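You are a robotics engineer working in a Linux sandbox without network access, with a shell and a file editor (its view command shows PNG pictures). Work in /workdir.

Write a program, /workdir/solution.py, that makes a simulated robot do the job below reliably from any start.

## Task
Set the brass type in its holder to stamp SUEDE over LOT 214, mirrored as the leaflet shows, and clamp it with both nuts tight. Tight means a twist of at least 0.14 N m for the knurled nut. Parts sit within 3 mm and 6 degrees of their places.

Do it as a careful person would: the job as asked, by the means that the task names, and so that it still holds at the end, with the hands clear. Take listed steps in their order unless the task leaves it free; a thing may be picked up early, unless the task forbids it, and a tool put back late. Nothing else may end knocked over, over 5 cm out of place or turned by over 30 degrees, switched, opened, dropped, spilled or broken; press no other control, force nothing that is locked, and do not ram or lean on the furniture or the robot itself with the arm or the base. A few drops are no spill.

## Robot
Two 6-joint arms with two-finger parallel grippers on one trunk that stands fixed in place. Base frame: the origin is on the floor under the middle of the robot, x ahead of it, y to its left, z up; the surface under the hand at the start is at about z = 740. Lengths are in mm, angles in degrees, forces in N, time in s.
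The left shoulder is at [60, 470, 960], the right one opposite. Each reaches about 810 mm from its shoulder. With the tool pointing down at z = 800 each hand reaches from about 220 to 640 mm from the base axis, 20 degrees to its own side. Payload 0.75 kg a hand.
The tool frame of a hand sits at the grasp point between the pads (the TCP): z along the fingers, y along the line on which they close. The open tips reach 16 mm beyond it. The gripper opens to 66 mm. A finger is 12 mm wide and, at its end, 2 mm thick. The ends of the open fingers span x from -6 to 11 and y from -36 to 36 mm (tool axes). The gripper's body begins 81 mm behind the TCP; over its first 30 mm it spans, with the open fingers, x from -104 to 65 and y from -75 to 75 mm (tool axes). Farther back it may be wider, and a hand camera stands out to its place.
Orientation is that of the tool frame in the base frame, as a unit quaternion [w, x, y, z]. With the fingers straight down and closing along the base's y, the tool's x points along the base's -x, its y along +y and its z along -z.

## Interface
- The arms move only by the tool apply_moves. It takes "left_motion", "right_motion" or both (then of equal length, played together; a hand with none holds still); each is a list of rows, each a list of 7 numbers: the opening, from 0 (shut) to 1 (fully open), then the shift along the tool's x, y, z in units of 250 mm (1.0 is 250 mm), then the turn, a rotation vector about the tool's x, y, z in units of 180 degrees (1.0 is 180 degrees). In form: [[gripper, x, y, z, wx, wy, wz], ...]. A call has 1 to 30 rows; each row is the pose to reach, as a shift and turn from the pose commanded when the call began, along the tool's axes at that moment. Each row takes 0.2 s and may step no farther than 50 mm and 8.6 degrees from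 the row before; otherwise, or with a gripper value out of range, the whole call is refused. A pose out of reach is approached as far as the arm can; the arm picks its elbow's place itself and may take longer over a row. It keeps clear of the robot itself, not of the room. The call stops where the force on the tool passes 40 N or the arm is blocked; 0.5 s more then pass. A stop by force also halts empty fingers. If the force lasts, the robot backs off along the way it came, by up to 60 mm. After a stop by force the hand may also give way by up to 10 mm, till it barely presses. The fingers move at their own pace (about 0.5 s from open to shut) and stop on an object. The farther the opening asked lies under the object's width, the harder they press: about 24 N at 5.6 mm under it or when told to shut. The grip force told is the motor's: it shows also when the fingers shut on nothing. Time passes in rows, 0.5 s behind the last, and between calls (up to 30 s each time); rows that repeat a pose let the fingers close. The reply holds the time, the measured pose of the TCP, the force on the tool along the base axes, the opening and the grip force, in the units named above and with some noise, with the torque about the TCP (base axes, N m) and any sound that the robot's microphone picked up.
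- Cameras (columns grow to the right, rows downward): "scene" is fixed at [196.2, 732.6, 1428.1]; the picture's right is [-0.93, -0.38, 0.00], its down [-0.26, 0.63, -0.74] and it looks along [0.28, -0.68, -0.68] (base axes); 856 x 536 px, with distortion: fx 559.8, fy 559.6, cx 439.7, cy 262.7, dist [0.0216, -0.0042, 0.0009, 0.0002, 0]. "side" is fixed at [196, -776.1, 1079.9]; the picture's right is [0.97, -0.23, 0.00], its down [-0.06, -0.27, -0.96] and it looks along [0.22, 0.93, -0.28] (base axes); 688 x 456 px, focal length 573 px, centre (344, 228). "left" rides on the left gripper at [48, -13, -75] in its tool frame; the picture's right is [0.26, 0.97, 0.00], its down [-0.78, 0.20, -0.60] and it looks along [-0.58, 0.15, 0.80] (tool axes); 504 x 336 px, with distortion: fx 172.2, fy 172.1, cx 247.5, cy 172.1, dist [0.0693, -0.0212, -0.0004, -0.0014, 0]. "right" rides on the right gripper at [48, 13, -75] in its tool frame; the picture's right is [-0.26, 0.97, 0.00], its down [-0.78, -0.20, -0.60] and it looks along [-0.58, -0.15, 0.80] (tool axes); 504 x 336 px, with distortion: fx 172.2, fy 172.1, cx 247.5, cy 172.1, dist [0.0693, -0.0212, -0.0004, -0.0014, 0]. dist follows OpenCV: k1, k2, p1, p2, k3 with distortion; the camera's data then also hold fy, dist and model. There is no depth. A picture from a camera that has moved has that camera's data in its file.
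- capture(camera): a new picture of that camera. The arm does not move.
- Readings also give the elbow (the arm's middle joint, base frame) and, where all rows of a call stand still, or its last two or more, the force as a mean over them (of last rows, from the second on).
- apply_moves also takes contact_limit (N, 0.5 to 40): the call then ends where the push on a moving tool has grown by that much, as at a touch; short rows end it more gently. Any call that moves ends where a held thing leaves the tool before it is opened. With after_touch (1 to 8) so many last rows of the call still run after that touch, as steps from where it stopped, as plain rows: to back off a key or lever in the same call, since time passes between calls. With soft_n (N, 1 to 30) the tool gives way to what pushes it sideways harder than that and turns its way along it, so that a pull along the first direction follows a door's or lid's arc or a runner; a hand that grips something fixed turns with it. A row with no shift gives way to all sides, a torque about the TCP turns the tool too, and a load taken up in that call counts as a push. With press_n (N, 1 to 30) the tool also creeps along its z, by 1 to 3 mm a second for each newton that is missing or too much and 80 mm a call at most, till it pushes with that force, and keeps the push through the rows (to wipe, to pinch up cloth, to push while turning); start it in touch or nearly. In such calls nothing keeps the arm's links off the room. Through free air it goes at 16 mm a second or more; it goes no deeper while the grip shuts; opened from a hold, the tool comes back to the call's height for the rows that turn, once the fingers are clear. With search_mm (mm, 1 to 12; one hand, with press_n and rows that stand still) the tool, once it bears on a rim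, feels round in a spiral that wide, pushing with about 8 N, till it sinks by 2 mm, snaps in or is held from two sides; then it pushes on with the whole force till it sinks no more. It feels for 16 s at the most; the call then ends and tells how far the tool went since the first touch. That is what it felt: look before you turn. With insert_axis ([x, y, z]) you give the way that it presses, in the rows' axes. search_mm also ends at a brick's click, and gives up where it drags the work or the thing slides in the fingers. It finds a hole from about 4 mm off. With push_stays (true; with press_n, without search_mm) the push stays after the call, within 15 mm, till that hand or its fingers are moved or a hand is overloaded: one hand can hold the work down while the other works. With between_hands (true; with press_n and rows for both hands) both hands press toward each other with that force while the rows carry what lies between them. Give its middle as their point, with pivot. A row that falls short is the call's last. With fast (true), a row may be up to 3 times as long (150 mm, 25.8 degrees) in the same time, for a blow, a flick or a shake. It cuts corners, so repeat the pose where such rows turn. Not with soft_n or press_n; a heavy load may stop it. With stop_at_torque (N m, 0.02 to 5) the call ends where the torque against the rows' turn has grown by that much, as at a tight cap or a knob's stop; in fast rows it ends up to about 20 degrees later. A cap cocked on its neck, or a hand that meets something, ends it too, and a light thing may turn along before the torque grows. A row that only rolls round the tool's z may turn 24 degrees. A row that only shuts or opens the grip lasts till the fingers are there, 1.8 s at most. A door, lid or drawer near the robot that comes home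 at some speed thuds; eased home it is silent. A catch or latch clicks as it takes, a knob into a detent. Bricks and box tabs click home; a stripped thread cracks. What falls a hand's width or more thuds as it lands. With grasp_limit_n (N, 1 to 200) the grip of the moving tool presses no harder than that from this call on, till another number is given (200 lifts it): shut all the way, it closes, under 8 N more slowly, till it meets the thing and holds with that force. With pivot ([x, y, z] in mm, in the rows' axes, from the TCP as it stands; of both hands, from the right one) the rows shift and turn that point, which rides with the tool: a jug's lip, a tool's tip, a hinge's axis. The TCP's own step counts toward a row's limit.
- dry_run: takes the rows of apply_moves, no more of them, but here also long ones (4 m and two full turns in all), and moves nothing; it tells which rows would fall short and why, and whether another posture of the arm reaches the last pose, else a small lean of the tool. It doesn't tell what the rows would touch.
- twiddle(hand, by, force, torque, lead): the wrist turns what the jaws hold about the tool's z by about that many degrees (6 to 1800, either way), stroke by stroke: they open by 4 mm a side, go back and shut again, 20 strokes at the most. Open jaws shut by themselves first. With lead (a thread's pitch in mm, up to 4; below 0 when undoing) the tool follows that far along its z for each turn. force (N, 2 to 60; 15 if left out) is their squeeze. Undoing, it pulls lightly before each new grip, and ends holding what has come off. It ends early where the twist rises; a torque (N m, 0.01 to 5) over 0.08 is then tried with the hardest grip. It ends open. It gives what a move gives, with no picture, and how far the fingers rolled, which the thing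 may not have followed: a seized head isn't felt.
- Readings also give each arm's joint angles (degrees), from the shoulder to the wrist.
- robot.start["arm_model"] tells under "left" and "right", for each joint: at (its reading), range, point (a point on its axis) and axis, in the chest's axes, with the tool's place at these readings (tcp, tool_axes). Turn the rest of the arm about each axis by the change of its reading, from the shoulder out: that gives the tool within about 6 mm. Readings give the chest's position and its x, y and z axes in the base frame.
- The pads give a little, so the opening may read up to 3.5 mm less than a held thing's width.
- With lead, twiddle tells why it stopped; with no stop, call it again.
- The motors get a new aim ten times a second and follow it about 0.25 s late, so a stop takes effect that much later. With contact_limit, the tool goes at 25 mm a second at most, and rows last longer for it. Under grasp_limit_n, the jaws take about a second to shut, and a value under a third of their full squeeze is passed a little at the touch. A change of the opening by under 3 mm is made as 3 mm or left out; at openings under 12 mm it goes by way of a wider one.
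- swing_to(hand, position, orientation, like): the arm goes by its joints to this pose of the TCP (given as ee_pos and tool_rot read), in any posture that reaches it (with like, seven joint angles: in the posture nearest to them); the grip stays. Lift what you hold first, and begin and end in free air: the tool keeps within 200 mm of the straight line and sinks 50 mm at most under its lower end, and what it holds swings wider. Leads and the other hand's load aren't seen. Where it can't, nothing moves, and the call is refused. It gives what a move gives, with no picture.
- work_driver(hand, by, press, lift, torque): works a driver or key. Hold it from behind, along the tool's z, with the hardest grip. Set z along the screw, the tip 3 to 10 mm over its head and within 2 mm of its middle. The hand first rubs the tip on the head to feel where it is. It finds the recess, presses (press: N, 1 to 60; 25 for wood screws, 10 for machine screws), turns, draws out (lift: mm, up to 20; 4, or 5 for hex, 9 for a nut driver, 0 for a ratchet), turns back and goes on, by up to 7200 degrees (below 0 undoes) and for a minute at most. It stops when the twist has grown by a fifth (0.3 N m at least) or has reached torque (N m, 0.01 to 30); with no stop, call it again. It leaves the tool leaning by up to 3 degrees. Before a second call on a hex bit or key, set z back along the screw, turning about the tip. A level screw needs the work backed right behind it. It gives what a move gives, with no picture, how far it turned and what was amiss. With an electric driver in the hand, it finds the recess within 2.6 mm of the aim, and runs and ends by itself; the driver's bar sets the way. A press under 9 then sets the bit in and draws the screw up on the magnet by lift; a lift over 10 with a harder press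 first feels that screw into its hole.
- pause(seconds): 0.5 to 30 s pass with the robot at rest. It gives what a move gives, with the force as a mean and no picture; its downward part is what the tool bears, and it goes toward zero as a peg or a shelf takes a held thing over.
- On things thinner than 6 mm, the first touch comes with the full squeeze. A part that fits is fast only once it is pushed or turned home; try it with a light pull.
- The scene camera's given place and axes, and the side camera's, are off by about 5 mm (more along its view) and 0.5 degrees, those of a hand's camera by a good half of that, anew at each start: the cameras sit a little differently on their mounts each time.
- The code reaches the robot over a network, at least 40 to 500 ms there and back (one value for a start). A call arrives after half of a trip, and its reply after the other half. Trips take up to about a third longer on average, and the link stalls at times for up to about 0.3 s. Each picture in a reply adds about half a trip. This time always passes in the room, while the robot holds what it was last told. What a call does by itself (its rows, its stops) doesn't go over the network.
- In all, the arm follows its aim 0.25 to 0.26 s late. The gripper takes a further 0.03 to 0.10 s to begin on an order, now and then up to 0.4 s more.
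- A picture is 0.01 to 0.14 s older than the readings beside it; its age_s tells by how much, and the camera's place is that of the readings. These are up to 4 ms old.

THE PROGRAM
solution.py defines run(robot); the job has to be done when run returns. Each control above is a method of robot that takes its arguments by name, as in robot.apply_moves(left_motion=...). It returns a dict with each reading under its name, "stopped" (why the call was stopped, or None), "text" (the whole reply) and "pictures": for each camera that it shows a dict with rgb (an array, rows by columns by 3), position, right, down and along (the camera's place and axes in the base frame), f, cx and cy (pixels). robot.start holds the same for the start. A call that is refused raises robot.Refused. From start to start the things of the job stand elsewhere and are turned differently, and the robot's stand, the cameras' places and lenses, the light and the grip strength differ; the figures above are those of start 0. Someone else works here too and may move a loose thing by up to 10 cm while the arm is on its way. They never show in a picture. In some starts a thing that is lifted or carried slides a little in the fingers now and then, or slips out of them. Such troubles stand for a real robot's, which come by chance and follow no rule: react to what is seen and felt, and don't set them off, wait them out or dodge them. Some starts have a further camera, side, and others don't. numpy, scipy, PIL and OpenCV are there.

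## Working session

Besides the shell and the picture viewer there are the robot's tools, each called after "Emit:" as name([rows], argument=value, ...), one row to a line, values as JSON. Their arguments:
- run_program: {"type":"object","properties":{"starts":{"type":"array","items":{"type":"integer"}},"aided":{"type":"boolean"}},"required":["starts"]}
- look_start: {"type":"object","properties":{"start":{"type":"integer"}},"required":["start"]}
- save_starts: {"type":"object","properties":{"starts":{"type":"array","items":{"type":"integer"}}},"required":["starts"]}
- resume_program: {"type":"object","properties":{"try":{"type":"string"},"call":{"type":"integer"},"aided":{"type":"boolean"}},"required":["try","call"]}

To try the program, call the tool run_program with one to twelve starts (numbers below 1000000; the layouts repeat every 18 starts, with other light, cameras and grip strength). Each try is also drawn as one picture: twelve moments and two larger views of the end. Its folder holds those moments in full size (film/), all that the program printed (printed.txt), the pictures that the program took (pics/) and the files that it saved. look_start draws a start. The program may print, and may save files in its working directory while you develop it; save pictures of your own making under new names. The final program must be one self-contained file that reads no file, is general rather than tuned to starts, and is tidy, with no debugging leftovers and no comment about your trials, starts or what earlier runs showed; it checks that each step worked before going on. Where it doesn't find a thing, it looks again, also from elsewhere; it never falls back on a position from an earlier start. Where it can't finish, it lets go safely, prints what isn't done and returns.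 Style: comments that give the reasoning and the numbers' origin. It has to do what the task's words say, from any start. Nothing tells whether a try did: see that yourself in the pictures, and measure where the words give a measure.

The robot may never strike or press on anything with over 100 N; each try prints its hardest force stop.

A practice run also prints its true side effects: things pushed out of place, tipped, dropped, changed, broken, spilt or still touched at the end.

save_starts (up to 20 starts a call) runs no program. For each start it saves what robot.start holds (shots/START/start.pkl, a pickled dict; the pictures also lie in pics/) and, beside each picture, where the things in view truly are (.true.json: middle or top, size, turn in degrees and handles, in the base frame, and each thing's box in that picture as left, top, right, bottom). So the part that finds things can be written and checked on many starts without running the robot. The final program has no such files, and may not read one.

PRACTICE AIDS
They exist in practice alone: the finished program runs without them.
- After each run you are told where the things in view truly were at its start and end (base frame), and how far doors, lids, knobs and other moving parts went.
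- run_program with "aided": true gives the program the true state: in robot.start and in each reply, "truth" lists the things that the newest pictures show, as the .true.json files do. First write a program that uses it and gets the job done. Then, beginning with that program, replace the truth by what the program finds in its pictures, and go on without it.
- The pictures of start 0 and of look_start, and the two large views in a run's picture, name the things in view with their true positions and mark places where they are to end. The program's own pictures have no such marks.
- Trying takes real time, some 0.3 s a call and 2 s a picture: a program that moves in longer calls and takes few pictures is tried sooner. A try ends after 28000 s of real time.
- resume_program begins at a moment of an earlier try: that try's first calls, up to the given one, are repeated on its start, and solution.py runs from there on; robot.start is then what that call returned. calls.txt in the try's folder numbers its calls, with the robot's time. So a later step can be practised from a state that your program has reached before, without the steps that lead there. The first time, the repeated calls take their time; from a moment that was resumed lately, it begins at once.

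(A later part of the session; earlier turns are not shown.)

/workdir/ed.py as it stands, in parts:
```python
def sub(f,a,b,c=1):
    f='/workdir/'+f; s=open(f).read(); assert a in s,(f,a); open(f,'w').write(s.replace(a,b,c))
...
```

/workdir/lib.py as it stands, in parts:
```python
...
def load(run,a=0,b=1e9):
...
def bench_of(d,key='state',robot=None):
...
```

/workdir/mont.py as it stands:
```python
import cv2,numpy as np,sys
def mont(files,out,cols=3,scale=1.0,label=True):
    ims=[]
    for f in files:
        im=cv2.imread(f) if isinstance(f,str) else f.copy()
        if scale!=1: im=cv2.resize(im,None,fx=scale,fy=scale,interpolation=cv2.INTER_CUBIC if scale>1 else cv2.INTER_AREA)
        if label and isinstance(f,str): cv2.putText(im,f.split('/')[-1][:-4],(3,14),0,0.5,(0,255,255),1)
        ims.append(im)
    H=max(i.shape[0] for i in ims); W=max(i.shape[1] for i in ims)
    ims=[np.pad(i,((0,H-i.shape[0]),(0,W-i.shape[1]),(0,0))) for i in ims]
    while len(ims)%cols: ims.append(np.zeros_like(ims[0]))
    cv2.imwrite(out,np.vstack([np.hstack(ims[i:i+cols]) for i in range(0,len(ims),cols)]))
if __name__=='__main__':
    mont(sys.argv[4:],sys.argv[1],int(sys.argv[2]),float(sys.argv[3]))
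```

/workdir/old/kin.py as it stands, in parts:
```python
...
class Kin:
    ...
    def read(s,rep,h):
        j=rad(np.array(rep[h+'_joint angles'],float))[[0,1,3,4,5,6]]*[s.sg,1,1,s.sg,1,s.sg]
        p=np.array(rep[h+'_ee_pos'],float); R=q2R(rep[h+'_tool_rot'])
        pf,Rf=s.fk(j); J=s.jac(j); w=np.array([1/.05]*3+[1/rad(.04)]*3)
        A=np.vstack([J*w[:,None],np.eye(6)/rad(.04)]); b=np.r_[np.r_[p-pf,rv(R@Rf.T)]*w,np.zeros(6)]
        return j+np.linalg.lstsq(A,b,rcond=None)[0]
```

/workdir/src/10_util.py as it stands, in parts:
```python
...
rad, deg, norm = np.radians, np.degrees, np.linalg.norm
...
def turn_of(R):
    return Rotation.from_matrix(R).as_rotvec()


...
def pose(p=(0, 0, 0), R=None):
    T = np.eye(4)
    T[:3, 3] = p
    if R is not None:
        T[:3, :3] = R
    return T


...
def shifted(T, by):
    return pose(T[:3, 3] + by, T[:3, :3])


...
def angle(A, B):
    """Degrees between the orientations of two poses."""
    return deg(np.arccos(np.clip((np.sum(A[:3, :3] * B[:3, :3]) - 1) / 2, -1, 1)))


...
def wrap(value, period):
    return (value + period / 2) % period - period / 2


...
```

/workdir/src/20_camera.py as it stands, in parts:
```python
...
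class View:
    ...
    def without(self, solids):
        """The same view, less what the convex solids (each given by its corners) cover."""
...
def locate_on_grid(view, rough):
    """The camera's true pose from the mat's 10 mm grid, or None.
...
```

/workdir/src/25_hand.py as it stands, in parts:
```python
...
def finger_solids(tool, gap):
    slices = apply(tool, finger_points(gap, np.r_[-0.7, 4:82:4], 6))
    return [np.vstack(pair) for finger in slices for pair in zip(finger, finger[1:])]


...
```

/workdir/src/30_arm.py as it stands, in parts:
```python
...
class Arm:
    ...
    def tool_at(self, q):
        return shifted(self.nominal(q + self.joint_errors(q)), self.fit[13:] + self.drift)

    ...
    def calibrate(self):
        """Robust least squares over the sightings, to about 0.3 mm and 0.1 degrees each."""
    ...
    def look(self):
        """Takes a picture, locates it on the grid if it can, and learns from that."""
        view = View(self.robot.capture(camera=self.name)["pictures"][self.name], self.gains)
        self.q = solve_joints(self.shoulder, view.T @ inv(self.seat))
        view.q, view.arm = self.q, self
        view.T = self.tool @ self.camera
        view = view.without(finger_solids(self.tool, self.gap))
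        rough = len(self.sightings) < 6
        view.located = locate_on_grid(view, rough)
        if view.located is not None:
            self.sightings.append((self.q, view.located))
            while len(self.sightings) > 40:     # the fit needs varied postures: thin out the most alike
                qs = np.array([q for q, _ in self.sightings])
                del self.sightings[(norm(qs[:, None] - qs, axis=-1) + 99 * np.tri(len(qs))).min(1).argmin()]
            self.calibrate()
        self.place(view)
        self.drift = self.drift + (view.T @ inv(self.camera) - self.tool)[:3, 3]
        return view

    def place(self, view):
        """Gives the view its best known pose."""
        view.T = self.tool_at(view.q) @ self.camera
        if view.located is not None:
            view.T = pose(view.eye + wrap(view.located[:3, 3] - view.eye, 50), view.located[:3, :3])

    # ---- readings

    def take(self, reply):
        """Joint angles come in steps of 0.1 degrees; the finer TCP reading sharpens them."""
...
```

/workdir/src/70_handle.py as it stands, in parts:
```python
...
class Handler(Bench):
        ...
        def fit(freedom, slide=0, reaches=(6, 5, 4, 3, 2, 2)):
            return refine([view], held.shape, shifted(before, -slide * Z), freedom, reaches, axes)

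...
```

```bash
cd /workdir && cat src/20_camera.py && cat m92.py
```

```text
# ---------------------------------------------------------------- pictures

MAT_COLOUR = np.array([0.82, 1.0, 1.23])    # the blue mat's r : g : b under neutral light


def white_balance(rgb):
    """Gains that give the mat, the one large blue thing in view, its neutral colour."""
    c = cv2.GaussianBlur(rgb, (0, 0), 1.5).reshape(-1, 3) + 1.0
    c = c[(c[:, 2] > 1.08 * c[:, 0]) & (c[:, 2] > 1.03 * c[:, 1]) & (c[:, 2] > 50)]
    if len(c) < 500:
        return np.ones(3)
    blueness = c[:, 2] / c[:, 0]
    c = c[blueness > np.percentile(blueness, 40)]
    return MAT_COLOUR / np.median(c / c[:, 1:2], axis=0)


def is_mat(rgb):
    r, g, b = cv2.split(cv2.GaussianBlur(rgb, (0, 0), 1.5) + 4)
    return (b > 1.22 * r) & (b > 1.09 * g) & (g > 1.08 * r) & (b > 35) & (b < 1.55 * g)


def ramp(value, none, full):
    return np.clip((value - none) / (full - none), 0, 1)


def colour_classes(rgb):
    """How much each pixel looks like each material (0 to 1); brightness counts from the mat's."""
    mat = is_mat(rgb)
    r, g, b = cv2.split(cv2.GaussianBlur(rgb, (0, 0), 0.6) + 6)
    light = r + g + b
    light /= np.median(light[mat]) if mat.sum() > 500 else 330
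    yellow, tint = (g - b) / g, np.ptp([r, g, b], axis=0) / g
    gold = ramp(yellow, 0.3, 0.42) * ramp(r / g, 0.85, 0.95) * ramp(r / g, 1.7, 1.5)
    black = np.maximum(ramp(light, 0.85, 0.6) * ramp(tint, 0.4, 0.25), ramp(light, 0.36, 0.24))
    classes = dict(
        mat=mat, gold=gold, red=ramp(r / g, 1.5, 1.9), blue=ramp(b / g, 1.33, 1.45),
        brass=np.maximum(gold, ramp(light, 0.9, 0.7) * ramp(b / r, 1.15, 1.0)),
        steel=np.maximum(black * ramp(yellow, 0.2, 0.1),
                         ramp(light, 1.45, 1.15) * ramp(tint, 0.28, 0.16)),     # black, or gleaming
        grey=ramp(light, 0.8, 1.1) * ramp(tint, 0.28, 0.16),
        wood=ramp(light, 0.9, 1.2) * ramp(yellow, 0.08, 0.14) * ramp(r / g, 1.03, 1.08))
    return {name: (255 * share).astype(np.uint8) for name, share in classes.items()}


def sample(image, uv):
    """The image's values at pixel positions of any shape (..., 2)."""
    flat = uv.reshape(-1, 2).astype(np.float32)
    grid = np.resize(flat, (len(flat) // 1024 + 1, 1024, 2))    # remap limits the side lengths
    out = cv2.remap(image, grid, None, cv2.INTER_LINEAR, borderMode=cv2.BORDER_REPLICATE)
    return out.reshape(-1, *image.shape[2:])[:len(flat)].reshape(uv.shape[:-1] + image.shape[2:])


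class View:
    """A colour-balanced picture with the pose T of its camera."""

    def __init__(self, picture, gains):
        self.rgb = (picture["rgb"] * gains).astype(np.float32)
        self.tone = np.sqrt(self.rgb)                               # evens out dark and bright edges
        self.classes = colour_classes(self.rgb)
        axes = np.array([picture["right"], picture["down"], picture["along"]], float).T
        self.T = pose(picture["position"], nearest_rotation(axes))
        self.f = np.array([picture["f"], picture.get("fy", picture["f"])], float)
        self.c = np.array([picture["cx"], picture["cy"]]) - 0.5     # to array indices
        self.dist = np.array(picture.get("dist", np.zeros(5)), float)
        self.clear = np.ones(self.rgb.shape[:2], np.float32)        # 0 where the fingers are

    @property
    def eye(self):
        return self.T[:3, 3]

    def pixels(self, points):
        c = (np.asarray(points, float) - self.eye) @ self.T[:3, :3]
        z = np.maximum(c[..., 2], 1e-3)
        x, y = np.clip(c[..., 0] / z, -20, 20), np.clip(c[..., 1] / z, -20, 20)
        r2 = np.minimum(x * x + y * y, 3.4)     # the lens model folds back beyond the corners
        k1, k2, p1, p2, k3 = self.dist
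        g = 1 + r2 * (k1 + r2 * (k2 + r2 * k3))
        u = x * g + 2 * p1 * x * y + p2 * (r2 + 2 * x * x)
        v = y * g + 2 * p2 * x * y + p1 * (r2 + 2 * y * y)
        return np.stack([u, v], -1) * self.f + self.c

    def rays(self, uv):
        """Directions of sight in the camera's own axes."""
        K = np.array([[self.f[0], 0, self.c[0]], [0, self.f[1], self.c[1]], [0, 0, 1]])
        xy = cv2.undistortPointsIter(np.asarray(uv, float).reshape(-1, 1, 2), K, self.dist,
                                     None, None, (cv2.TERM_CRITERIA_COUNT, 20, 0))
        return np.c_[xy[:, 0], np.ones(len(xy))]

    def sees(self, uv):
        height, width = self.clear.shape
        inside = (uv > 2).all(-1) & (uv[..., 0] < width - 3) & (uv[..., 1] < height - 3)
        return inside & (sample(self.clear, uv) > 0.99)

    def without(self, solids):
        """The same view, less what the convex solids (each given by its corners) cover."""
        hidden = np.zeros(self.clear.shape, np.uint8)
        for corners in solids:
            corners = corners[(corners - self.eye) @ self.T[:3, 2] > 4]
            if len(corners) > 2:
                cv2.fillConvexPoly(hidden, cv2.convexHull(self.pixels(corners).astype(np.int32)), 1)
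        view = copy.copy(self)
        view.clear = self.clear * (1 - cv2.dilate(hidden, np.ones((3, 3))))
        return view


def grid_ridges(view):
    """Sub-pixel points on the mat's light lines: position, normal and strength."""
    grey = np.log(view.rgb @ np.float32([0.4, 0.4, 0.2]) + 8)
    x, sigma = np.arange(-5.0, 6), 1.15
    bell = np.exp(-x * x / 2 / sigma ** 2)
    bell /= bell.sum()
    second = (x * x / sigma ** 4 - 1 / sigma ** 2) * bell
    kernels = bell, x / sigma ** 2 * bell, second - second.sum() * bell
    gx, gy, gxx, gyy, gxy = (cv2.sepFilter2D(grey, -1, kernels[i], kernels[j])
                             for i, j in ((1, 0), (0, 1), (2, 0), (0, 2), (1, 1)))
    mean, spread = (gxx + gyy) / 2, np.hypot((gxx - gyy) / 2, gxy)
    strength = np.maximum(spread - mean, 1e-6)
    keep = ndimage.minimum_filter(is_mat(view.rgb) & (view.clear > 0), 5, mode="constant")
    a = 0.5 * np.arctan2(cv2.GaussianBlur(-2 * gxy * strength * keep, (0, 0), 1.2),
                         cv2.GaussianBlur((gyy - gxx) * strength * keep, (0, 0), 1.2))
    normal = np.stack([np.cos(a), np.sin(a)], -1)
    offset = normal * ((gx * normal[..., 0] + gy * normal[..., 1]) / strength)[..., None]
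    keep &= (strength > 0.012) & (abs(offset) < 0.6).all(-1) & (abs(mean + spread) < 0.4 * strength)
    return np.argwhere(keep)[:, ::-1] + offset[keep], normal[keep], strength[keep]


def locate_on_grid(view, rough):
    """The camera's true pose from the mat's 10 mm grid, or None.

    Every fifth line is bolder, so x and y are known modulo 50 mm. With `rough`, view.T may be
    off by several degrees and 15 mm; else by about a degree and 3 mm.
    """
    uv, normal, strength = grid_ridges(view)
    if len(uv) < 400:
        return None
    R, height = view.T[:3, :3], view.eye[2] - MAT_Z
    ray = view.rays(uv)
    keep = (unit(ray) @ R[2] < -0.45) & (norm(ray[:, :2], axis=1) < 1.5)
    if keep.sum() < 400:
        return None
    uv, normal, strength, ray = uv[keep], normal[keep], strength[keep], ray[keep]
    across = view.rays(uv + normal)
    plane = unit(np.cross(ray, view.rays(uv + normal[:, ::-1] * [-1, 1])))

    # Each line lies along x or y, which gives a first orientation and tells the two apart.
    for _ in range(25 if rough else 1):
        n = plane @ R.T
        along = (abs(n[:, 1]) < abs(n[:, 0])).astype(int)
        skew = n[np.arange(len(n)), along]
        if rough:
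            J, w = np.cross(n, np.eye(3)[along]), strength ** 2 / (1 + (skew / 0.2) ** 2) ** 2
            R = turn(-np.linalg.solve((J.T * w) @ J + 1e-9 * np.eye(3), J.T @ (w * skew))) @ R
    axis, rows, straight = 1 - along, np.arange(len(uv)), abs(skew) < 0.25

    # Height and phase are the strongest 10 mm period in the patch that shows both families best.
    d = ray @ R.T
    slope, ground = d[rows, axis] / -d[:, 2], d[:, :2] / -d[:, 2:] * height
    w = straight * strength * unit(d)[:, 2] ** 2
    seeds = ground[::25]
    support = [np.exp(-((seeds[:, None] - ground[axis == a]) ** 2).sum(2) / 2450) @ w[axis == a]
               for a in (0, 1)]
    distance = norm(ground - seeds[np.argmax(np.minimum(*support))], axis=1)
    w = w * np.exp(-distance ** 2 / 3200)
    heights = height + np.linspace(-1, 1, 101) * (25 if rough else 5)
    waves = np.array([np.exp(0.2j * np.pi * np.outer(heights, slope[axis == a])) @ w[axis == a]
                      for a in (0, 1)])
    best = np.argmax(abs(waves).sum(0))
    eye = np.r_[-np.angle(waves[:, best]) * 5 / np.pi, heights[best]]

    # Gauss-Newton on the distances to the nearest lines, growing outward from that patch.
    for radius, scale in ((40, 2), (40, 1.5), (50, 1), (65, 1), (80, 0.8), (100, 0.8), (130, 0.7),
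                          (170, 0.6), (250, 0.5), (400, 0.5), (400, 0.4), (400, 0.4)):
        d, d_across = ray @ R.T, across @ R.T
        slope = d[rows, axis] / -d[:, 2]
        mm_per_px = abs(eye[2] * (d_across[rows, axis] / -d_across[:, 2] - slope)) + 1e-6
        place = eye[axis] + eye[2] * slope
        line = np.round(place / 10)
        miss = (place - 10 * line) / mm_per_px
        gradient = (np.eye(3)[axis] + slope[:, None] * Z) * eye[2] / -d[:, 2:]
        J = np.c_[axis == 0, axis == 1, slope, np.cross(d, gradient)] / mm_per_px[:, None]
        usable = straight & (mm_per_px < 2)
        w = usable * (distance < radius) * np.minimum(strength / np.median(strength), 2)
        w = w / (1 + (miss / scale) ** 2) ** 2
        H = (J.T * w) @ J + np.diag([1e-3] * 3 + [1e3] * 3)
        step = -np.linalg.solve(H, J.T @ (w * miss))
        eye, R = eye + step[:3], turn(step[3:]) @ R
    fits = usable & (abs(miss) < 0.5)
    if (fits.sum() < 400 or strength[fits].sum() < 0.8 * strength[usable].sum()
            or 0.3 * np.sqrt(np.diag(np.linalg.inv(H))[:3]).max() > 0.3):
        return None
    if not rough:
        return pose(np.r_[view.eye[:2] + wrap(eye[:2] - view.eye[:2], 10), MAT_Z + eye[2]], R)
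    for a in (0, 1):
        groups = [strength[fits & (axis == a) & (line % 5 == k)] for k in range(5)]
        bold = np.array([g.mean() if len(g) > 10 else 0 for g in groups])
        if bold.min() == 0 or bold.max() < 1.15 * np.sort(bold)[-2]:
            return None
        eye[a] -= 10 * np.argmax(bold)
    return pose(eye + MAT_Z * Z, R)
# replay of the calibration: prediction errors with the running fit, no drift
exec(open('/workdir/lib.py').read())
rows=[]
for f in sorted(glob.glob('runs/05[0-9]*/log.pkl')+glob.glob('runs/061*/log.pkl')):
    d=pickle.load(open(f,'rb')); key='setting the type'
    if key not in d['dump'] or 'finding' in key or not any(m['call']<10 for m in d['views']) or 'arm_model' not in d['log'][0][2]: continue
    s=d['dump'][key]; b=bench_of(d,key); A={a.name:a for a in b.arms}
    for m in d['views']:
        if m['located'] is None or m['call']<=s['call'] or ('127' in f and m['call']>995): continue
        a=A[m['arm']]; a.drift=0*Z; C=a.tool_at(m['q'])@a.camera
        p=wrap((m['located']-C)[:3,3],50); r=deg(turn_of(m['located'][:3,:3]@C[:3,:3].T))
        rows.append((f[5:-8],m['call'],m['arm'],p,r,C[:3,3]))
        a.sightings.append((m['q'],m['located']))
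        while len(a.sightings)>40:
            qs=np.array([q for q,_ in a.sightings]); del a.sightings[(norm(qs[:,None]-qs,axis=-1)+99*np.tri(len(qs))).min(1).argmin()]
        a.calibrate()
pickle.dump(rows,open('rows92.pkl','wb'))
P=np.array([abs(r[3][:2]).max() for r in rows]); R=np.array([norm(r[4]) for r in rows]); Zs=np.array([abs(r[3][2]) for r in rows])
print(len(rows)); q=[50,90,99,99.9,100]
for v in(P,Zs,R): print(np.percentile(v,q).round(2))
for r in rows:
    if abs(r[3]).max()>2.8 or norm(r[4])>1: print(*r)
```

```bash
cd /workdir && cat > m93.py <<'E'
exec(open('/workdir/lib.py').read())
rows=pickle.load(open('rows92.pkl','rb'))
np.set_printoptions(precision=1,suppress=True)
for r in rows:
    if abs(r[3][:2]).max()>2.4 or norm(r[4])>0.95: print(r[0],r[1],r[2],r[3],r[4],round(norm(r[4]),2),r[5].round(0))
E
python3 m93.py; grep -n "\.look()" src/*.py; grep -n "located" src/*.py
```

```text
051_start16 384 right [ 0.4  3.  -1.2] [-0.   0.5  0.2] 0.52 [525. -45. 859.]
051_start35 317 left [-0.1 -2.2 -0.8] [ 1.  0. -0.] 1.0 [543. 350. 868.]
051_start35 321 left [ 0.2 -2.2  1. ] [1.  0.6 0.2] 1.22 [548. 359. 835.]
052_start41 591 right [-0.2 -0.5 -0.3] [-0.3 -0.1 -1. ] 1.02 [518. -86. 869.]
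052_start41 697 left [-0.7 -0.7 -0.2] [-0.1 -0.  -1.1] 1.14 [510.  33. 883.]
052_start6 684 right [ 0.6 -2.1  0.8] [0.9 0.5 0.2] 1.01 [ 366. -119.  868.]
052_start6 1135 left [-2.7  1.1 -0.2] [ 0.4  0.  -0.2] 0.45 [349. 453. 874.]
052_start6 1320 left [-3.2 -0.   0.2] [ 0.4 -0.5 -0. ] 0.59 [319. 441. 885.]
052_start6 1631 right [-4.3 -4.6 -3.2] [ 1.4  2.  -0.5] 2.54 [ 585. -271.  900.]
052_start6 1633 right [-9.6  0.3 -1.1] [-0.1  0.3  0.1] 0.33 [ 528. -412.  911.]
052_start6 1645 right [-10.3   1.1  -0.4] [-0.4  0.1 -0.1] 0.42 [ 461. -354.  869.]
052_start6 1647 right [-9.7 -0.  -1.1] [0.  0.1 0. ] 0.12 [ 523. -229.  869.]
052_start6 1650 right [-9.8 -0.2 -1.7] [-0.   0.2 -0. ] 0.2 [ 591. -293.  895.]
052_start6 1652 right [-9.7 -0.1 -2.1] [0.1 0.2 0.1] 0.23 [ 559. -382.  918.]
061_start126 784 right [0.3 2.2 0.7] [-1.2  0.2  0.1] 1.26 [ 477. -344.  836.]
061_start127 413 left [ 1.7  1.2 -0.8] [-0.9  0.3 -0.4] 1.03 [336. 569. 834.]
061_start127 993 left [ 0.2  2.8 -0.6] [2.8 0.1 0. ] 2.78 [583. 462. 880.]
061_start127 995 left [0.1 9.7 0.9] [-0.1  0.   0.1] 0.08 [564. 430. 889.]
061_start140 309 right [-1.4 -2.  -4.3] [ 0.3 -1.2  0.2] 1.23 [ 554. -372.  874.]
061_start140 954 right [-0.2 -2.6 -0.4] [ 1.  -0.2  0.1] 1.01 [ 441. -351.  870.]
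061_start140 958 right [-1.6 -3.9 -1.5] [ 1.4 -1.   0.3] 1.71 [ 238. -355.  874.]
061_start140 1101 right [ 2.   2.5 -3.5] [-0.7  1.1  0.4] 1.42 [ 403. -436.  884.]
src/60_bench.py:185:                return arm.look()
src/60_bench.py:219:                    views.append(arm.look())
src/70_handle.py:51:        self.confirm(arm.look(), thing)
src/70_handle.py:101:                if not move.rough and not self.check_load(move.arm.look(), lifted=False):
src/70_handle.py:169:            self.check_load(arm.look())
src/70_handle.py:178:        self.confirm(arm.look(), thing)
src/80_job.py:69:        view = self.active.look()
src/80_job.py:139:        self.check_pieces([arm.look()], [(y, index)])
src/80_job.py:373:            self.check_holder([arm.look()])
src/80_job.py:376:        height = min(self.measure_nut(arm.look(), nut), self.local(nut.T)[2, 3] + 0.2)
src/80_job.py:393:        if self.measure_nut(arm.look(), nut) > NUT_HOME + 1.5:
src/30_arm.py:149:        view.located = locate_on_grid(view, rough)
src/30_arm.py:150:        if view.located is not None:
src/30_arm.py:151:            self.sightings.append((self.q, view.located))
src/30_arm.py:163:        if view.located is not None:
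src/30_arm.py:164:            view.T = pose(view.eye + wrap(view.located[:3, 3] - view.eye, 50), view.located[:3, :3])
src/40_shapes.py:100:# All further sizes were measured in pictures located on the grid.
src/70_handle.py:190:        say('  holder', (T - self.holder.T)[:2, 3], round(yaw(T @ inv(self.holder.T)), 2), round(score, 2), [view.located is not None for view in views])  # DEV
src/dev.py:17:    v=_look(self,*a,**k); v.meta=dict(call=len(self.robot.log)-1,T=v.T,arm=self.name,gains=self.gains,gap=self.gap,cam=self.camera,q=v.q,located=v.located); VIEWS.append(v.meta); return v
```

```bash
cd /workdir && cat src/60_bench.py
```

```text
# ---------------------------------------------------------------- moving about and looking

TRAVEL_Z = MAT_Z + 50       # 8 mm over the tallest thing: type set in the holder
LEANING_Z = MAT_Z + 90      # and over the end of a fallen bar that leans on that
EDGE_ZONE = 125             # twice the height of travel, from the mat's front edge
STOCK = {"bar": 1, "nut": 2, "type": 13, "spacer": 1}       # 11 sorts for the job and 2 spares
# Scores of an outline's fit: the right one gets 0.4 to 0.7, chance edges get up to 0.4.
SURE, DOUBTFUL = 0.42, 0.27


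class Bench:
    """Both arms and what is known of the things on the table."""

    def __init__(self, robot):
        self.robot = robot
        self.arms = [Arm(robot, "left"), Arm(robot, "right")]
        self.layout = self.holder = self.rest = None
        self.loose = []         # types, spacer, bar and nuts that lie about
        self.fitted = []        # what is in or on the holder
        self.active = None      # the one arm that is not parked
        self.held = None        # what it holds, posed in its tool frame
        self.origin = None      # the tool's pose when it took that
        self.slid = 0           # how far that seems to have slid down since
        self.astray = []        # things that have to be looked for
        self.travel_z = TRAVEL_Z
        self.random = np.random.default_rng(0)

    # ---- keeping clear

    def obstacles(self, skip=()):
        things = [*self.layout.fixtures, self.holder, self.rest, *self.loose, *self.fitted]
        return [thing for thing in things if thing and thing not in skip]

    def room(self, poses, gap, skip=(), load=None):
        """The least clearance (mm, up to 20) of the hand and its load at each of the tool poses."""
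        local, extra = hand_points(gap)
        if load is not None:
            local, extra = np.vstack([local, load]), np.r_[extra, np.zeros(len(load))]
        poses = np.reshape(poses, (-1, 4, 4))
        points = local @ poses[:, :3, :3].transpose(0, 2, 1) + poses[:, None, :3, 3]
        least = (points[..., 2] - extra).min(1) - MAT_Z
        low, high = points.min((0, 1)), points.max((0, 1))
        for thing in self.obstacles(skip):
            a, b = thing.corners.min(0) - 26, thing.corners.max(0) + 26
            if (a < high).all() and (b > low).all():
                rows, columns = np.nonzero(((points > a) & (points < b)).all(-1))
                np.minimum.at(least, rows, thing.distance(points[rows, columns]) - extra[columns])
        return np.minimum(least, 20)

    def grounds(self, xy):
        """The heights on which something at about xy may rest."""
        board, holder = self.layout.inside_board(xy), -self.holder.beside(xy)
        bar = any(thing.name == "bar" for thing in self.fitted)
        return ([MAT_Z] * int(max(board, holder) < 12) + [BOARD_TOP] * int(board > -12)
                + [HOLDER_TOP] * int(holder > -8)
                + [HOLDER_TOP + (BAR_HEIGHT if bar else -POCKET_DEPTH)] * int(holder > 8))

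    def resting_poses(self, thing, ups):
        """Poses with room for a thing and the fingers, closest together where both arms reach."""
        plan = Plan(self.layout.low + 35, self.layout.high - 35, 8.0)
        free = np.min([other.beside(plan.xy) for other in self.obstacles([thing]) if other.name != "board"], 0) > 32
        depth = self.layout.inside_board(plan.xy)
        reach = np.max([norm(plan.xy - arm.shoulder[:2], axis=-1) for arm in self.arms], 0)
        half, poses = 72 if thing.name == "bar" else 1, []
        for degrees in range(0, 360, 20 if thing.name == "nut" else 30):
            outline = rectangle(-half, half, -1, 1) @ about(Z, degrees)[:2, :2].T
            fits = np.any([plan.mean_over(np.float32(free & level), outline) > 0.99
                           for level in (depth < -30, depth > 22)], 0)
            xy = plan.xy[fits][np.argsort(reach[fits])]
            for spacing in range(50, 122, 6):
                if len(xy):
                    poses += [resting(thing.shape, up, xy[0], self.grounds(xy[0])[0], degrees) for up in ups]
                    xy = xy[norm(xy - xy[0], axis=1) > spacing]
        return poses

    def load_points(self):
        return self.held and apply(self.held.T, self.held.shape.marks[::3, :3])

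    def lowest(self, poses, gap):
        """The height of the lowest point of the hand and its load."""
        points = np.vstack([hand_points(gap)[0]] + ([self.load_points()] if self.held else []))
        return (poses[..., 2, :3] @ points.T).min(-1) + poses[..., 2, 3]

    def hover(self, arm, T, gap=OPEN):
        """The pose over T from which the hand may travel; at the end of its reach, further in."""
        height = max(self.travel_z + 5 - self.lowest(T, gap), 0)
        inward = unit((arm.shoulder - T[:3, 3]) * [1, 1, 0])
        tops = [shifted(T, height * (Z + slope * inward)) for slope in (0, 0.15, 0.3, 0.6, 1)]
        return max(tops, key=lambda top: min(arm.slack(top) - min(arm.slack(T), 0), -2))

    def rise(self, **options):
        arm = self.active
        for tries in range(4):
            if self.lowest(arm.tool, arm.gap) > self.travel_z:
                return
            arm.line(shifted(self.hover(arm, arm.tool, arm.gap), 4 * tries * Z), ease=False, **options)
        raise Trouble(f"the {arm.name} hand does not come clear")

    def lift(self):
        """A piece tumbles for up to twice the height of its fall, so near the table's edge the
        load rises on a slant away from it, as far as the things behind it allow."""
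        arm = self.active
        low, top = shifted(arm.tool, 12 * Z), self.hover(arm, arm.tool, arm.gap)
        inward = self.layout.low[0] + EDGE_ZONE - low[0, 3]
        for share, aside in itertools.product((1, 0.75, 0.5, 0.25), (0, 0.4, -0.4, 0.8, -0.8)) if inward > 10 else ():
            end = shifted(top, inward * share * (X + aside * Y))
            poses = np.array([between(low, end, s) for s in np.linspace(0.1, 1, 19)])
            if arm.slack(poses).min() > 0 and self.room(poses, arm.gap, load=self.load_points()).min() > 8:
                say('  slant', round(inward), share, aside)  # DEV
                arm.follow(np.vstack([arm.line_path(arm.tool, low, 5), arm.line_path(low, end, 14)]), ease=False)
                break
        self.rise()

    def use(self, arm):
        if self.active not in (None, arm):
            self.park(self.active)
        self.active = arm

    def park(self, arm):
        """Out to its own side, clear of the other arm and of the job."""
        goal = pose([270, arm.side * 410, 930], DOWN)
        if self.layout:
            self.travel(arm, goal, OPEN, ease=False)
        else:
            arm.swing(arm.joints_for(goal), OPEN, ease=False)
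        self.active = None

    def travel(self, arm, goal, opening=None, ease=True):
        """Goes to a pose in free air by the lowest clear way, so that a slipping load falls little."""
        self.use(arm)
        self.rise()
        load, gap, start = self.load_points(), max(arm.gap, opening or 0), arm.tool
        ends = np.array([start, goal])
        margin = min(self.room(ends, gap, load=load).min() - 1, 8)
        floor = min(self.lowest(ends, gap).min() - 0.5, self.travel_z)
        least = min(arm.slack(ends).min(), 0) - 2
        # Beside the leaflet the way in and out is along x, and the wrist has room to turn only
        # in front of the shoulder.
        home = arm.joints_for(pose([340, arm.side * 330, 930], DOWN))
        for by_home, back_a, back_b, lift in sorted(
                itertools.product((0, 1), (0, 70, 160), (0, 70, 160), (0, 15, 35, 70, 120)),
                key=lambda way: np.dot(way, [400, 1, 1, 2])):
            A, B = shifted(start, [-back_a, 0, lift]), shifted(goal, [-back_b, 0, lift])
            if min(arm.slack(A), arm.slack(B)) < least:
                continue
            stops = [arm.joints_for(A), arm.joints_for(B)]
            stops[1:1] = [np.r_[home[:5], q[5]] for q in stops] * by_home
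            legs = [arm.swing_path(*pair) for pair in zip(stops, stops[1:])]
            path = np.vstack([arm.line_path(start, A, 30)] * bool(lift or back_a) + legs
                             + [arm.line_path(B, goal, 25)] * bool(lift or back_b))
            if np.isnan(path).any():
                continue
            poses = np.array([arm.tool_at(q) for q in path])
            if (arm.slack(poses).min() > least and self.lowest(poses, gap).min() > floor
                    and self.room(poses, gap, load=load).min() > margin):
                return arm.follow(path, opening, ease)
        raise Trouble("no clear way for the arm")

    # ---- pictures

    def look_at(self, target, distance=110, earlier=()):
        """A picture of a point from about that far, from another side than the earlier views."""
        count, options = 1500, []
        for arm in self.arms:
            uniform = self.random.uniform
            R = Rotation.from_euler("zyz", np.c_[uniform(-180, 180, count), uniform(0, 42, count),
                                                 uniform(-180, 180, count)], True).as_matrix() @ DOWN
            # The fingers hide the picture's lower half.
            ray = np.c_[uniform(-0.5, 0.5, count), uniform(-0.62, -0.3, count), np.ones(count)]
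            ray = np.einsum("nij,nj->ni", R @ arm.camera[:3, :3], unit(ray))
            far = distance * uniform(1, 2, count)
            poses = np.tile(np.eye(4), (count, 1, 1))
            poses[:, :3, :3], poses[:, :3, 3] = R, target - ray * far[:, None] - R @ arm.camera[:3, 3]
            cost = (1.5 * far / distance + 6 * (ray[:, 2] + 0.85) ** 2 + 0.5 * (arm is not self.active)
                    + 0.3 * abs(arm.joints_for(poses) - arm.q).max(1))
            for view in earlier:
                cost += 2 * np.exp(-np.sum((ray - unit(target - view.eye)) ** 2, 1) / 0.3)
            usable = (arm.slack(poses) > 3) & (poses[:, 2, 3] > self.travel_z + 18) & (ray[:, 2] < -0.55)
            options += [(cost[k], arm, poses[k]) for k in np.flatnonzero(usable)]
        for _, arm, T in sorted(options, key=lambda option: option[0])[:300]:
            if self.lowest(T, OPEN) > self.travel_z + 5 and self.room(T, OPEN) > 9:
                self.travel(arm, T, OPEN)
                return arm.look()
        if distance > 400:
            raise Trouble("no place to look from")
        return self.look_at(target, 1.3 * distance, earlier)

    def look_round(self, target, distance, count, views=()):
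        views = list(views)
        for _ in range(count):
            views.append(self.look_at(target, distance, views))
        return views

    def mat_middle(self):
        """Roughly where the mat lies sideways, from the first pictures."""
        ys = []
        for arm in self.arms:
            view = View(self.robot.start["pictures"][arm.name], arm.gains)
            pixels = np.argwhere(view.classes["mat"])[::20, ::-1]
            if len(pixels):
                rays = unit(view.rays(pixels)) @ view.T[:3, :3].T
                rays = rays[rays[:, 2] < -0.4]
                ys.extend(view.eye[1] + rays[:, 1] * (MAT_Z - view.eye[2]) / rays[:, 2])
        return np.percentile(ys, [1, 99]).mean() if ys else 0.0

    def sweep(self, arm, middle):
        """Pictures of an arm's half of the mat; the turns of the wrist also calibrate the arm."""
        self.use(arm)
        views = []
        for x, out, z, spin, lean in ((340, 330, 890, 0, 0), (390, 300, 880, 25, 25), (420, 250, 870, 100, 0),
                                      (350, 190, 880, -20, 0), (400, 150, 890, -35, 25), (330, 40, 880, 20, 0),
                                      (400, 30, 900, 0, 25), (410, 140, 870, -90, 10), (420, 320, 870, -140, 0)):
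            T = pose([x, middle + arm.side * out, z], about(Z, spin * arm.side) @ about(Y, -lean) @ DOWN)
            for _ in range(14):
                if arm.slack(T) > 1:
                    arm.swing(arm.joints_for(T), OPEN, ease=False)
                    views.append(arm.look())
                    break
                T = shifted(T, 15 * unit((arm.shoulder - T[:3, 3]) * [1, 1, 0]))
        if len(arm.sightings) < 4:
            raise Trouble(f"the {arm.name} camera cannot make out the mat's grid")
        for view in views:
            arm.place(view)
        return views

    def survey(self):
        """Calibrates the arms, maps the table and takes stock."""
        left, right = self.arms
        middle = self.mat_middle()
        for arm in self.arms:
            arm.resync()
        self.park(right)
        first = self.sweep(left, middle)
        right.fit[13:15] = left.fit[13:15]
        second = self.sweep(right, middle)
        self.agree(first, second)
        views = first + second
        self.layout = Layout(views)
        for y in (self.layout.low[1] + 90, self.layout.high[1] - 90):       # beside the leaflet
            views.append(self.look_at(np.array([self.layout.high[0] - 130, y, MAT_Z]), 190))
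        self.holder = self.layout.find_holder(views) or self.layout.find_holder(self.look_everywhere())
        if not self.holder:
            raise Trouble("the holder is not in view")
        self.loose = []
        for kind in STOCK:
            self.take_stock(views, kind)

    def look_everywhere(self, zone=OWN):
        """Goes across a zone, taking pictures until all of it has been seen from near enough."""
        plan, free = self.layout.plan_of(zone, 15.0)
        unseen, views = plan.at_height(MAT_Z)[free], []
        while len(unseen):
            target = unseen[norm(unseen - unseen[0], axis=1) < 90].mean(0)
            view = self.look_at(target, 150)
            views.append(view)
            seen = (view.sees(view.pixels(unseen)) & (norm(unseen - view.eye, axis=1) < 300)
                    & ~self.layout.leaflet.hides(unseen, view.eye))
            aside = norm(unseen - target, axis=1)
            unseen = unseen[~seen & (aside > aside.min() + 20)]     # also if no picture can show it
        return views

    def agree(self, first, second):
        """The grid repeats every 50 mm: shifts the right arm's frame to where both see the same."""
        eyes = np.array([view.eye[:2] for view in first + second]).mean(0)
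        plan = Plan(eyes - [100, 250], eyes + [300, 250], 5.0)
        a, b = ([plan.painted(views, name, MAT_Z + 10) for name in ("wood", "red", "gold", "blue")]
                for views in (first, second))
        steps = max(itertools.product((-1, 0, 1), repeat=2),
                    key=lambda s: np.sum(a * np.roll(b, (10 * s[1], 10 * s[0]), (1, 2))))
        self.arms[1].fit[13:15] += 50 * np.array(steps)
        for view in second:
            self.arms[1].place(view)

    # ---- taking stock

    def read_upright(self, views, xy):
        thing = max((read_face(views, pose([*xy, ground + 13]), range(0, 360, 10), FLAT)
                     for ground in self.grounds(xy)), key=lambda thing: thing.score)
        # A tilted face may pass for another glyph, but then the body's edges do not fit.
        edges = refine(views, thing.shape, thing.T, FLAT, (2,))[1]
        return thing if thing.score > 0.9 and edges > SURE else None

    def recognise(self, views, kind, xy):
        """What the views show of that kind near xy, or None."""
        thing = kind == "type" and self.read_upright(views, xy)
        if thing:
            return thing
        thing = find_posture(views, kind, xy, self.grounds(xy))
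        if kind == "type":
            read = read_face(views, thing.T, (0, 180), (2, 2, 2, 5, 5, 5))
            if read.score > 0.85:
                return read
        apart = all(other.distance(thing.at) > 0 for other in self.obstacles(self.loose + self.fitted))
        return thing if thing.score > DOUBTFUL and apart and looks_like(views, thing) else None

    def inspect(self, kind, xy):
        """Looks closely, from further sides as long as there is doubt."""
        views = []
        for count in (2, 1, 1):
            views = self.look_round(np.array([*xy, self.grounds(xy)[0] + 14]), 110, count, views)
            thing = self.recognise(views, kind, xy)
            if thing and (thing.score > 0.9 or (len(views) > 2 and thing.score > SURE)):
                break
        return thing

    def note(self, thing):
        """Adds a thing to the stock, in place of what was thought to be there and of its own old entry."""
        self.loose = [other for other in self.loose if norm(other.at - thing.at) > 11]
        alike = [other for other in self.loose if other.name == thing.name != "type"]
        if alike and len(alike) >= (2 if thing.name in ("E", "nut") else 1):
            self.loose.remove(min(alike, key=lambda other: norm(other.at - thing.at)))
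        self.loose.append(thing)

    def take_stock(self, views, kind, zone=OWN, near=None):
        """Adds what is lacking of a kind, from all over a zone or from round a point in it."""
        if kind == "bar":
            bar = self.layout.find_bar(views)
            if bar:
                self.note(bar)
                if abs(bar.at[2] - BAR_ON_REST) < 3:
                    self.rest = Thing("rest", bar.T)
            return
        plan, free = self.layout.plan_of(zone, 2.0)
        if near is not None:
            free &= norm(plan.xy - near, axis=-1) < 130
        # These two mirror other things' colours, and are bare until something has been carried.
        for thing in filter(None, (self.holder, self.rest)) if self.origin is None else ():
            free &= thing.beside(plan.xy) > 5
        ground = np.where(self.holder.beside(plan.xy) < 0, HOLDER_TOP, MAT_Z)
        fitted = [solid for thing in self.fitted if thing.name != "bar" for solid in thing.solids]
        views = [view.without(fitted) for view in views]

        def painted(material, z):
            return plan.painted(views, material, ground + z, self.layout.leaflet)

        if kind == "type":
            spots = plan.spots([(painted("gold", 12) + painted("brass", 12)) / 2], free, 0.1)
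        elif kind == "nut":
            spots = plan.spots([painted("steel", z) for z in (7, 17)], free, 0.15)
        else:
            spots = plan.spots([painted("grey", z) for z in (9, 20, 30)], free, 0.06)
        spots = [xy for xy in spots if self.unclaimed(xy)][:self.lacking(kind) + 7]
        if near is not None:
            spots.insert(3, near)
        for xy in spots if kind == "type" else []:
            close = sorted(views, key=lambda view: norm(view.eye - [*xy, MAT_Z]))
            close = [view for view in close if view.sees(view.pixels([[*xy, MAT_Z + 20]]))[0]][:4]
            thing = close and self.unclaimed(xy) and self.read_upright(close, xy)
            if thing:
                self.note(thing)
        doubtful = []
        for xy in spots:
            thing = self.lacking(kind) > 0 and self.unclaimed(xy) and self.inspect(kind, xy)
            say('  spot', kind, xy, thing and (thing.name, thing.at, round(tilt(thing.T)), round(thing.score, 2)))  # DEV
            if thing:
                (self.note if thing.score > SURE else doubtful.append)(thing)
        for thing in sorted(doubtful, key=lambda thing: -thing.score):
            if self.lacking(kind) > 0 and self.unclaimed(thing.at[:2]):
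                self.note(thing)

    def forget(self, thing):
        self.loose = [other for other in self.loose if other is not thing]
        self.fitted = [other for other in self.fitted if other is not thing]

    def search(self, thing):
        """Looks for a thing within the 10 cm by which it may have been moved or have fallen."""
        self.forget(thing)
        if thing.name == "bar":
            self.travel_z = LEANING_Z
        views = self.look_round(np.array([*thing.at[:2], MAT_Z]), 220 if thing.name == "bar" else 160, 3)
        if thing is not self.holder:
            return self.take_stock(views, thing.kind, ANYWHERE, thing.at[:2])
        found = self.layout.find_holder(views) or self.layout.find_holder(self.look_everywhere())
        if not found:
            raise Lost(thing)
        self.move_holder(found.T)

    def search_everywhere(self, kind):
        self.loose = [thing for thing in self.loose if thing.kind != kind]
        for zone in (OWN, NEXT_DOOR):
            if self.lacking(kind) > 0:
                self.take_stock(self.look_everywhere(zone), kind, zone)

    def local(self, T):
        """A pose in the holder's axes."""
        return inv(self.holder.T) @ T

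    def move_holder(self, T):
        for thing in self.fitted:
            thing.T = T @ inv(self.holder.T) @ thing.T
        self.holder.T = T

    def unclaimed(self, xy):
        return all(thing.beside(xy) > 5 for thing in self.loose) and all(
            thing.beside(xy) > 0 for thing in self.fitted if thing.name != "bar")

    def lacking(self, kind):
        return STOCK[kind] - sum(thing.kind == kind for thing in self.loose + self.fitted)
```

```bash
cd /workdir && cat > m94.py <<'E'
# replay of the calibration from scratch: prediction errors by number of sightings
exec(open('/workdir/lib.py').read())
rows=[]
for f in sorted(glob.glob('runs/05[0-9]*/log.pkl')+glob.glob('runs/061*/log.pkl')):
    d=pickle.load(open(f,'rb')); key='setting the type'
    if key not in d['dump'] or not any(m['call']<10 for m in d['views']) or 'arm_model' not in d['log'][0][2]: continue
    s=d['dump'][key]; b=bench_of(d,key); A={a.name:a for a in b.arms}
    for a in b.arms:
        sh=a.fit[13:15].copy(); a.fit=a.TYPICAL.copy(); a.sightings=[]; a.fit[13:15]=sh
    for m in d['views']:
        if m['located'] is None: continue
        a=A[m['arm']]
        if len(a.sightings)>=30: continue
        a.drift=0*Z; C=a.tool_at(m['q'])@a.camera
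        p=wrap((m['located']-C)[:3,3],50); r=deg(turn_of(m['located'][:3,:3]@C[:3,:3].T))
        rows.append((len(a.sightings),abs(p[:2]).max(),abs(p[2]),norm(r)))
        a.sightings.append((m['q'],m['located']))
        a.calibrate()
rows=np.array(rows)
for n in range(2,30):
    r=rows[rows[:,0]==n]
    print(n,len(r),*[np.percentile(r[:,k],[50,95,100]).round(2) for k in (1,2,3)])
E
python3 m94.py
```

```text
2 78 [1.69 4.27 5.  ] [0.36 1.04 2.34] [0.27 0.58 0.78]
3 78 [0.68 1.79 2.25] [0.3  0.99 1.82] [0.19 0.45 0.5 ]
4 78 [0.56 1.59 3.05] [0.37 2.27 2.47] [0.2  0.39 0.42]
5 78 [0.65 1.3  2.63] [0.53 1.76 2.16] [0.17 0.39 0.65]
6 78 [0.44 0.94 1.36] [0.36 1.25 2.92] [0.15 0.31 0.56]
7 78 [0.55 1.09 1.42] [0.32 1.44 3.06] [0.13 0.31 0.42]
8 78 [0.43 0.98 2.18] [0.41 1.77 2.14] [0.16 0.4  1.09]
9 78 [0.38 1.2  1.61] [0.45 1.44 3.02] [0.15 0.36 0.53]
10 78 [0.53 1.15 2.  ] [0.49 1.83 3.44] [0.18 0.54 0.83]
11 78 [0.41 1.06 2.1 ] [0.34 1.11 3.51] [0.16 0.4  0.88]
12 78 [0.44 1.25 1.57] [0.43 1.73 5.13] [0.16 0.44 0.71]
13 78 [0.48 1.08 1.54] [0.39 1.28 4.93] [0.16 0.53 0.8 ]
14 78 [0.36 1.03 1.24] [0.43 1.23 3.32] [0.16 0.48 1.28]
15 78 [0.35 1.14 2.27] [0.33 1.71 2.68] [0.15 0.39 0.73]
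16 78 [0.35 1.01 1.91] [0.41 1.66 2.18] [0.17 0.39 0.51]
17 78 [0.32 0.91 2.22] [0.35 1.16 2.31] [0.14 0.34 1.39]
18 78 [0.38 1.12 1.83] [0.28 1.11 1.54] [0.14 0.38 0.57]
19 78 [0.34 0.98 1.53] [0.38 1.92 3.35] [0.13 0.49 0.92]
20 78 [0.32 0.76 0.98] [0.27 1.41 4.38] [0.14 0.35 0.75]
21 78 [0.34 1.08 2.47] [0.38 1.76 2.19] [0.13 0.39 1.11]
22 78 [0.32 1.12 1.87] [0.34 1.5  3.53] [0.12 0.43 0.57]
23 77 [0.39 1.18 2.5 ] [0.36 1.68 3.81] [0.14 0.39 0.63]
24 77 [0.38 1.04 1.52] [0.35 1.91 5.25] [0.12 0.4  0.92]
25 77 [0.32 0.79 0.9 ] [0.31 1.1  1.87] [0.14 0.32 0.43]
26 75 [0.27 0.75 0.94] [0.32 1.51 1.96] [0.13 0.36 0.44]
27 73 [0.31 0.83 1.62] [0.3  1.52 2.95] [0.13 0.34 0.65]
28 73 [0.33 0.84 1.37] [0.28 0.91 1.81] [0.14 0.33 0.46]
29 73 [0.29 0.67 1.22] [0.27 1.23 1.85] [0.12 0.43 0.52]
```

```bash
cd /workdir && grep -n "def angle" -A4 src/10_util.py && cat ed.py && python3 - <<'E'
exec(open('ed.py').read())
sub('src/30_arm.py','''        view = view.without(finger_solids(self.tool, self.gap))
        rough = len(self.sightings) < 6
        view.located = locate_on_grid(view, rough)
''','''        view = view.without(finger_solids(self.tool, self.gap))
        view.T = shifted(view.T, -self.drift)   # no single picture may decide which line is which
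        view.located = locate_on_grid(view, rough=len(self.sightings) < 6)
''')
sub('src/30_arm.py','''        """Gives the view its best known pose."""
        view.T = self.tool_at(view.q) @ self.camera
        if view.located is not None:
''','''        """Gives the view its best known pose.

        The fit tells the camera's turn to 0.6 degrees. A sighting twice as far off rests on too
        little of the grid, as at the mat's edge.
        """
        view.T = self.tool_at(view.q) @ self.camera
        if view.located is not None and angle(view.located, view.T) < 1.2:
''')
E
sed -n 140,172p src/30_arm.py
```

```text
70:def angle(A, B):
71-    """Degrees between the orientations of two poses."""
72-    return deg(np.arccos(np.clip((np.sum(A[:3, :3] * B[:3, :3]) - 1) / 2, -1, 1)))
73-
74-
def sub(f,a,b,c=1):
    f='/workdir/'+f; s=open(f).read(); assert a in s,(f,a); open(f,'w').write(s.replace(a,b,c))
def cut(f,a,b,new):
    """replace from marker a up to (not including) marker b (None = end)"""
    f='/workdir/'+f; s=open(f).read(); i=s.index(a); j=len(s) if b is None else s.index(b,i); open(f,'w').write(s[:i]+new+s[j:])

    def look(self):
        """Takes a picture, locates it on the grid if it can, and learns from that."""
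        view = View(self.robot.capture(camera=self.name)["pictures"][self.name], self.gains)
        self.q = solve_joints(self.shoulder, view.T @ inv(self.seat))
        view.q, view.arm = self.q, self
        view.T = self.tool @ self.camera
        view = view.without(finger_solids(self.tool, self.gap))
        view.T = shifted(view.T, -self.drift)   # no single picture may decide which line is which
        view.located = locate_on_grid(view, rough=len(self.sightings) < 6)
        if view.located is not None:
            self.sightings.append((self.q, view.located))
            while len(self.sightings) > 40:     # the fit needs varied postures: thin out the most alike
                qs = np.array([q for q, _ in self.sightings])
                del self.sightings[(norm(qs[:, None] - qs, axis=-1) + 99 * np.tri(len(qs))).min(1).argmin()]
            self.calibrate()
        self.place(view)
        self.drift = self.drift + (view.T @ inv(self.camera) - self.tool)[:3, 3]
        return view

    def place(self, view):
        """Gives the view its best known pose.

        The fit tells the camera's turn to 0.6 degrees. A sighting twice as far off rests on too
        little of the grid, as at the mat's edge.
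        """
        view.T = self.tool_at(view.q) @ self.camera
        if view.located is not None and angle(view.located, view.T) < 1.2:
            view.T = pose(view.eye + wrap(view.located[:3, 3] - view.eye, 50), view.located[:3, :3])

    # ---- readings

    def take(self, reply):
```

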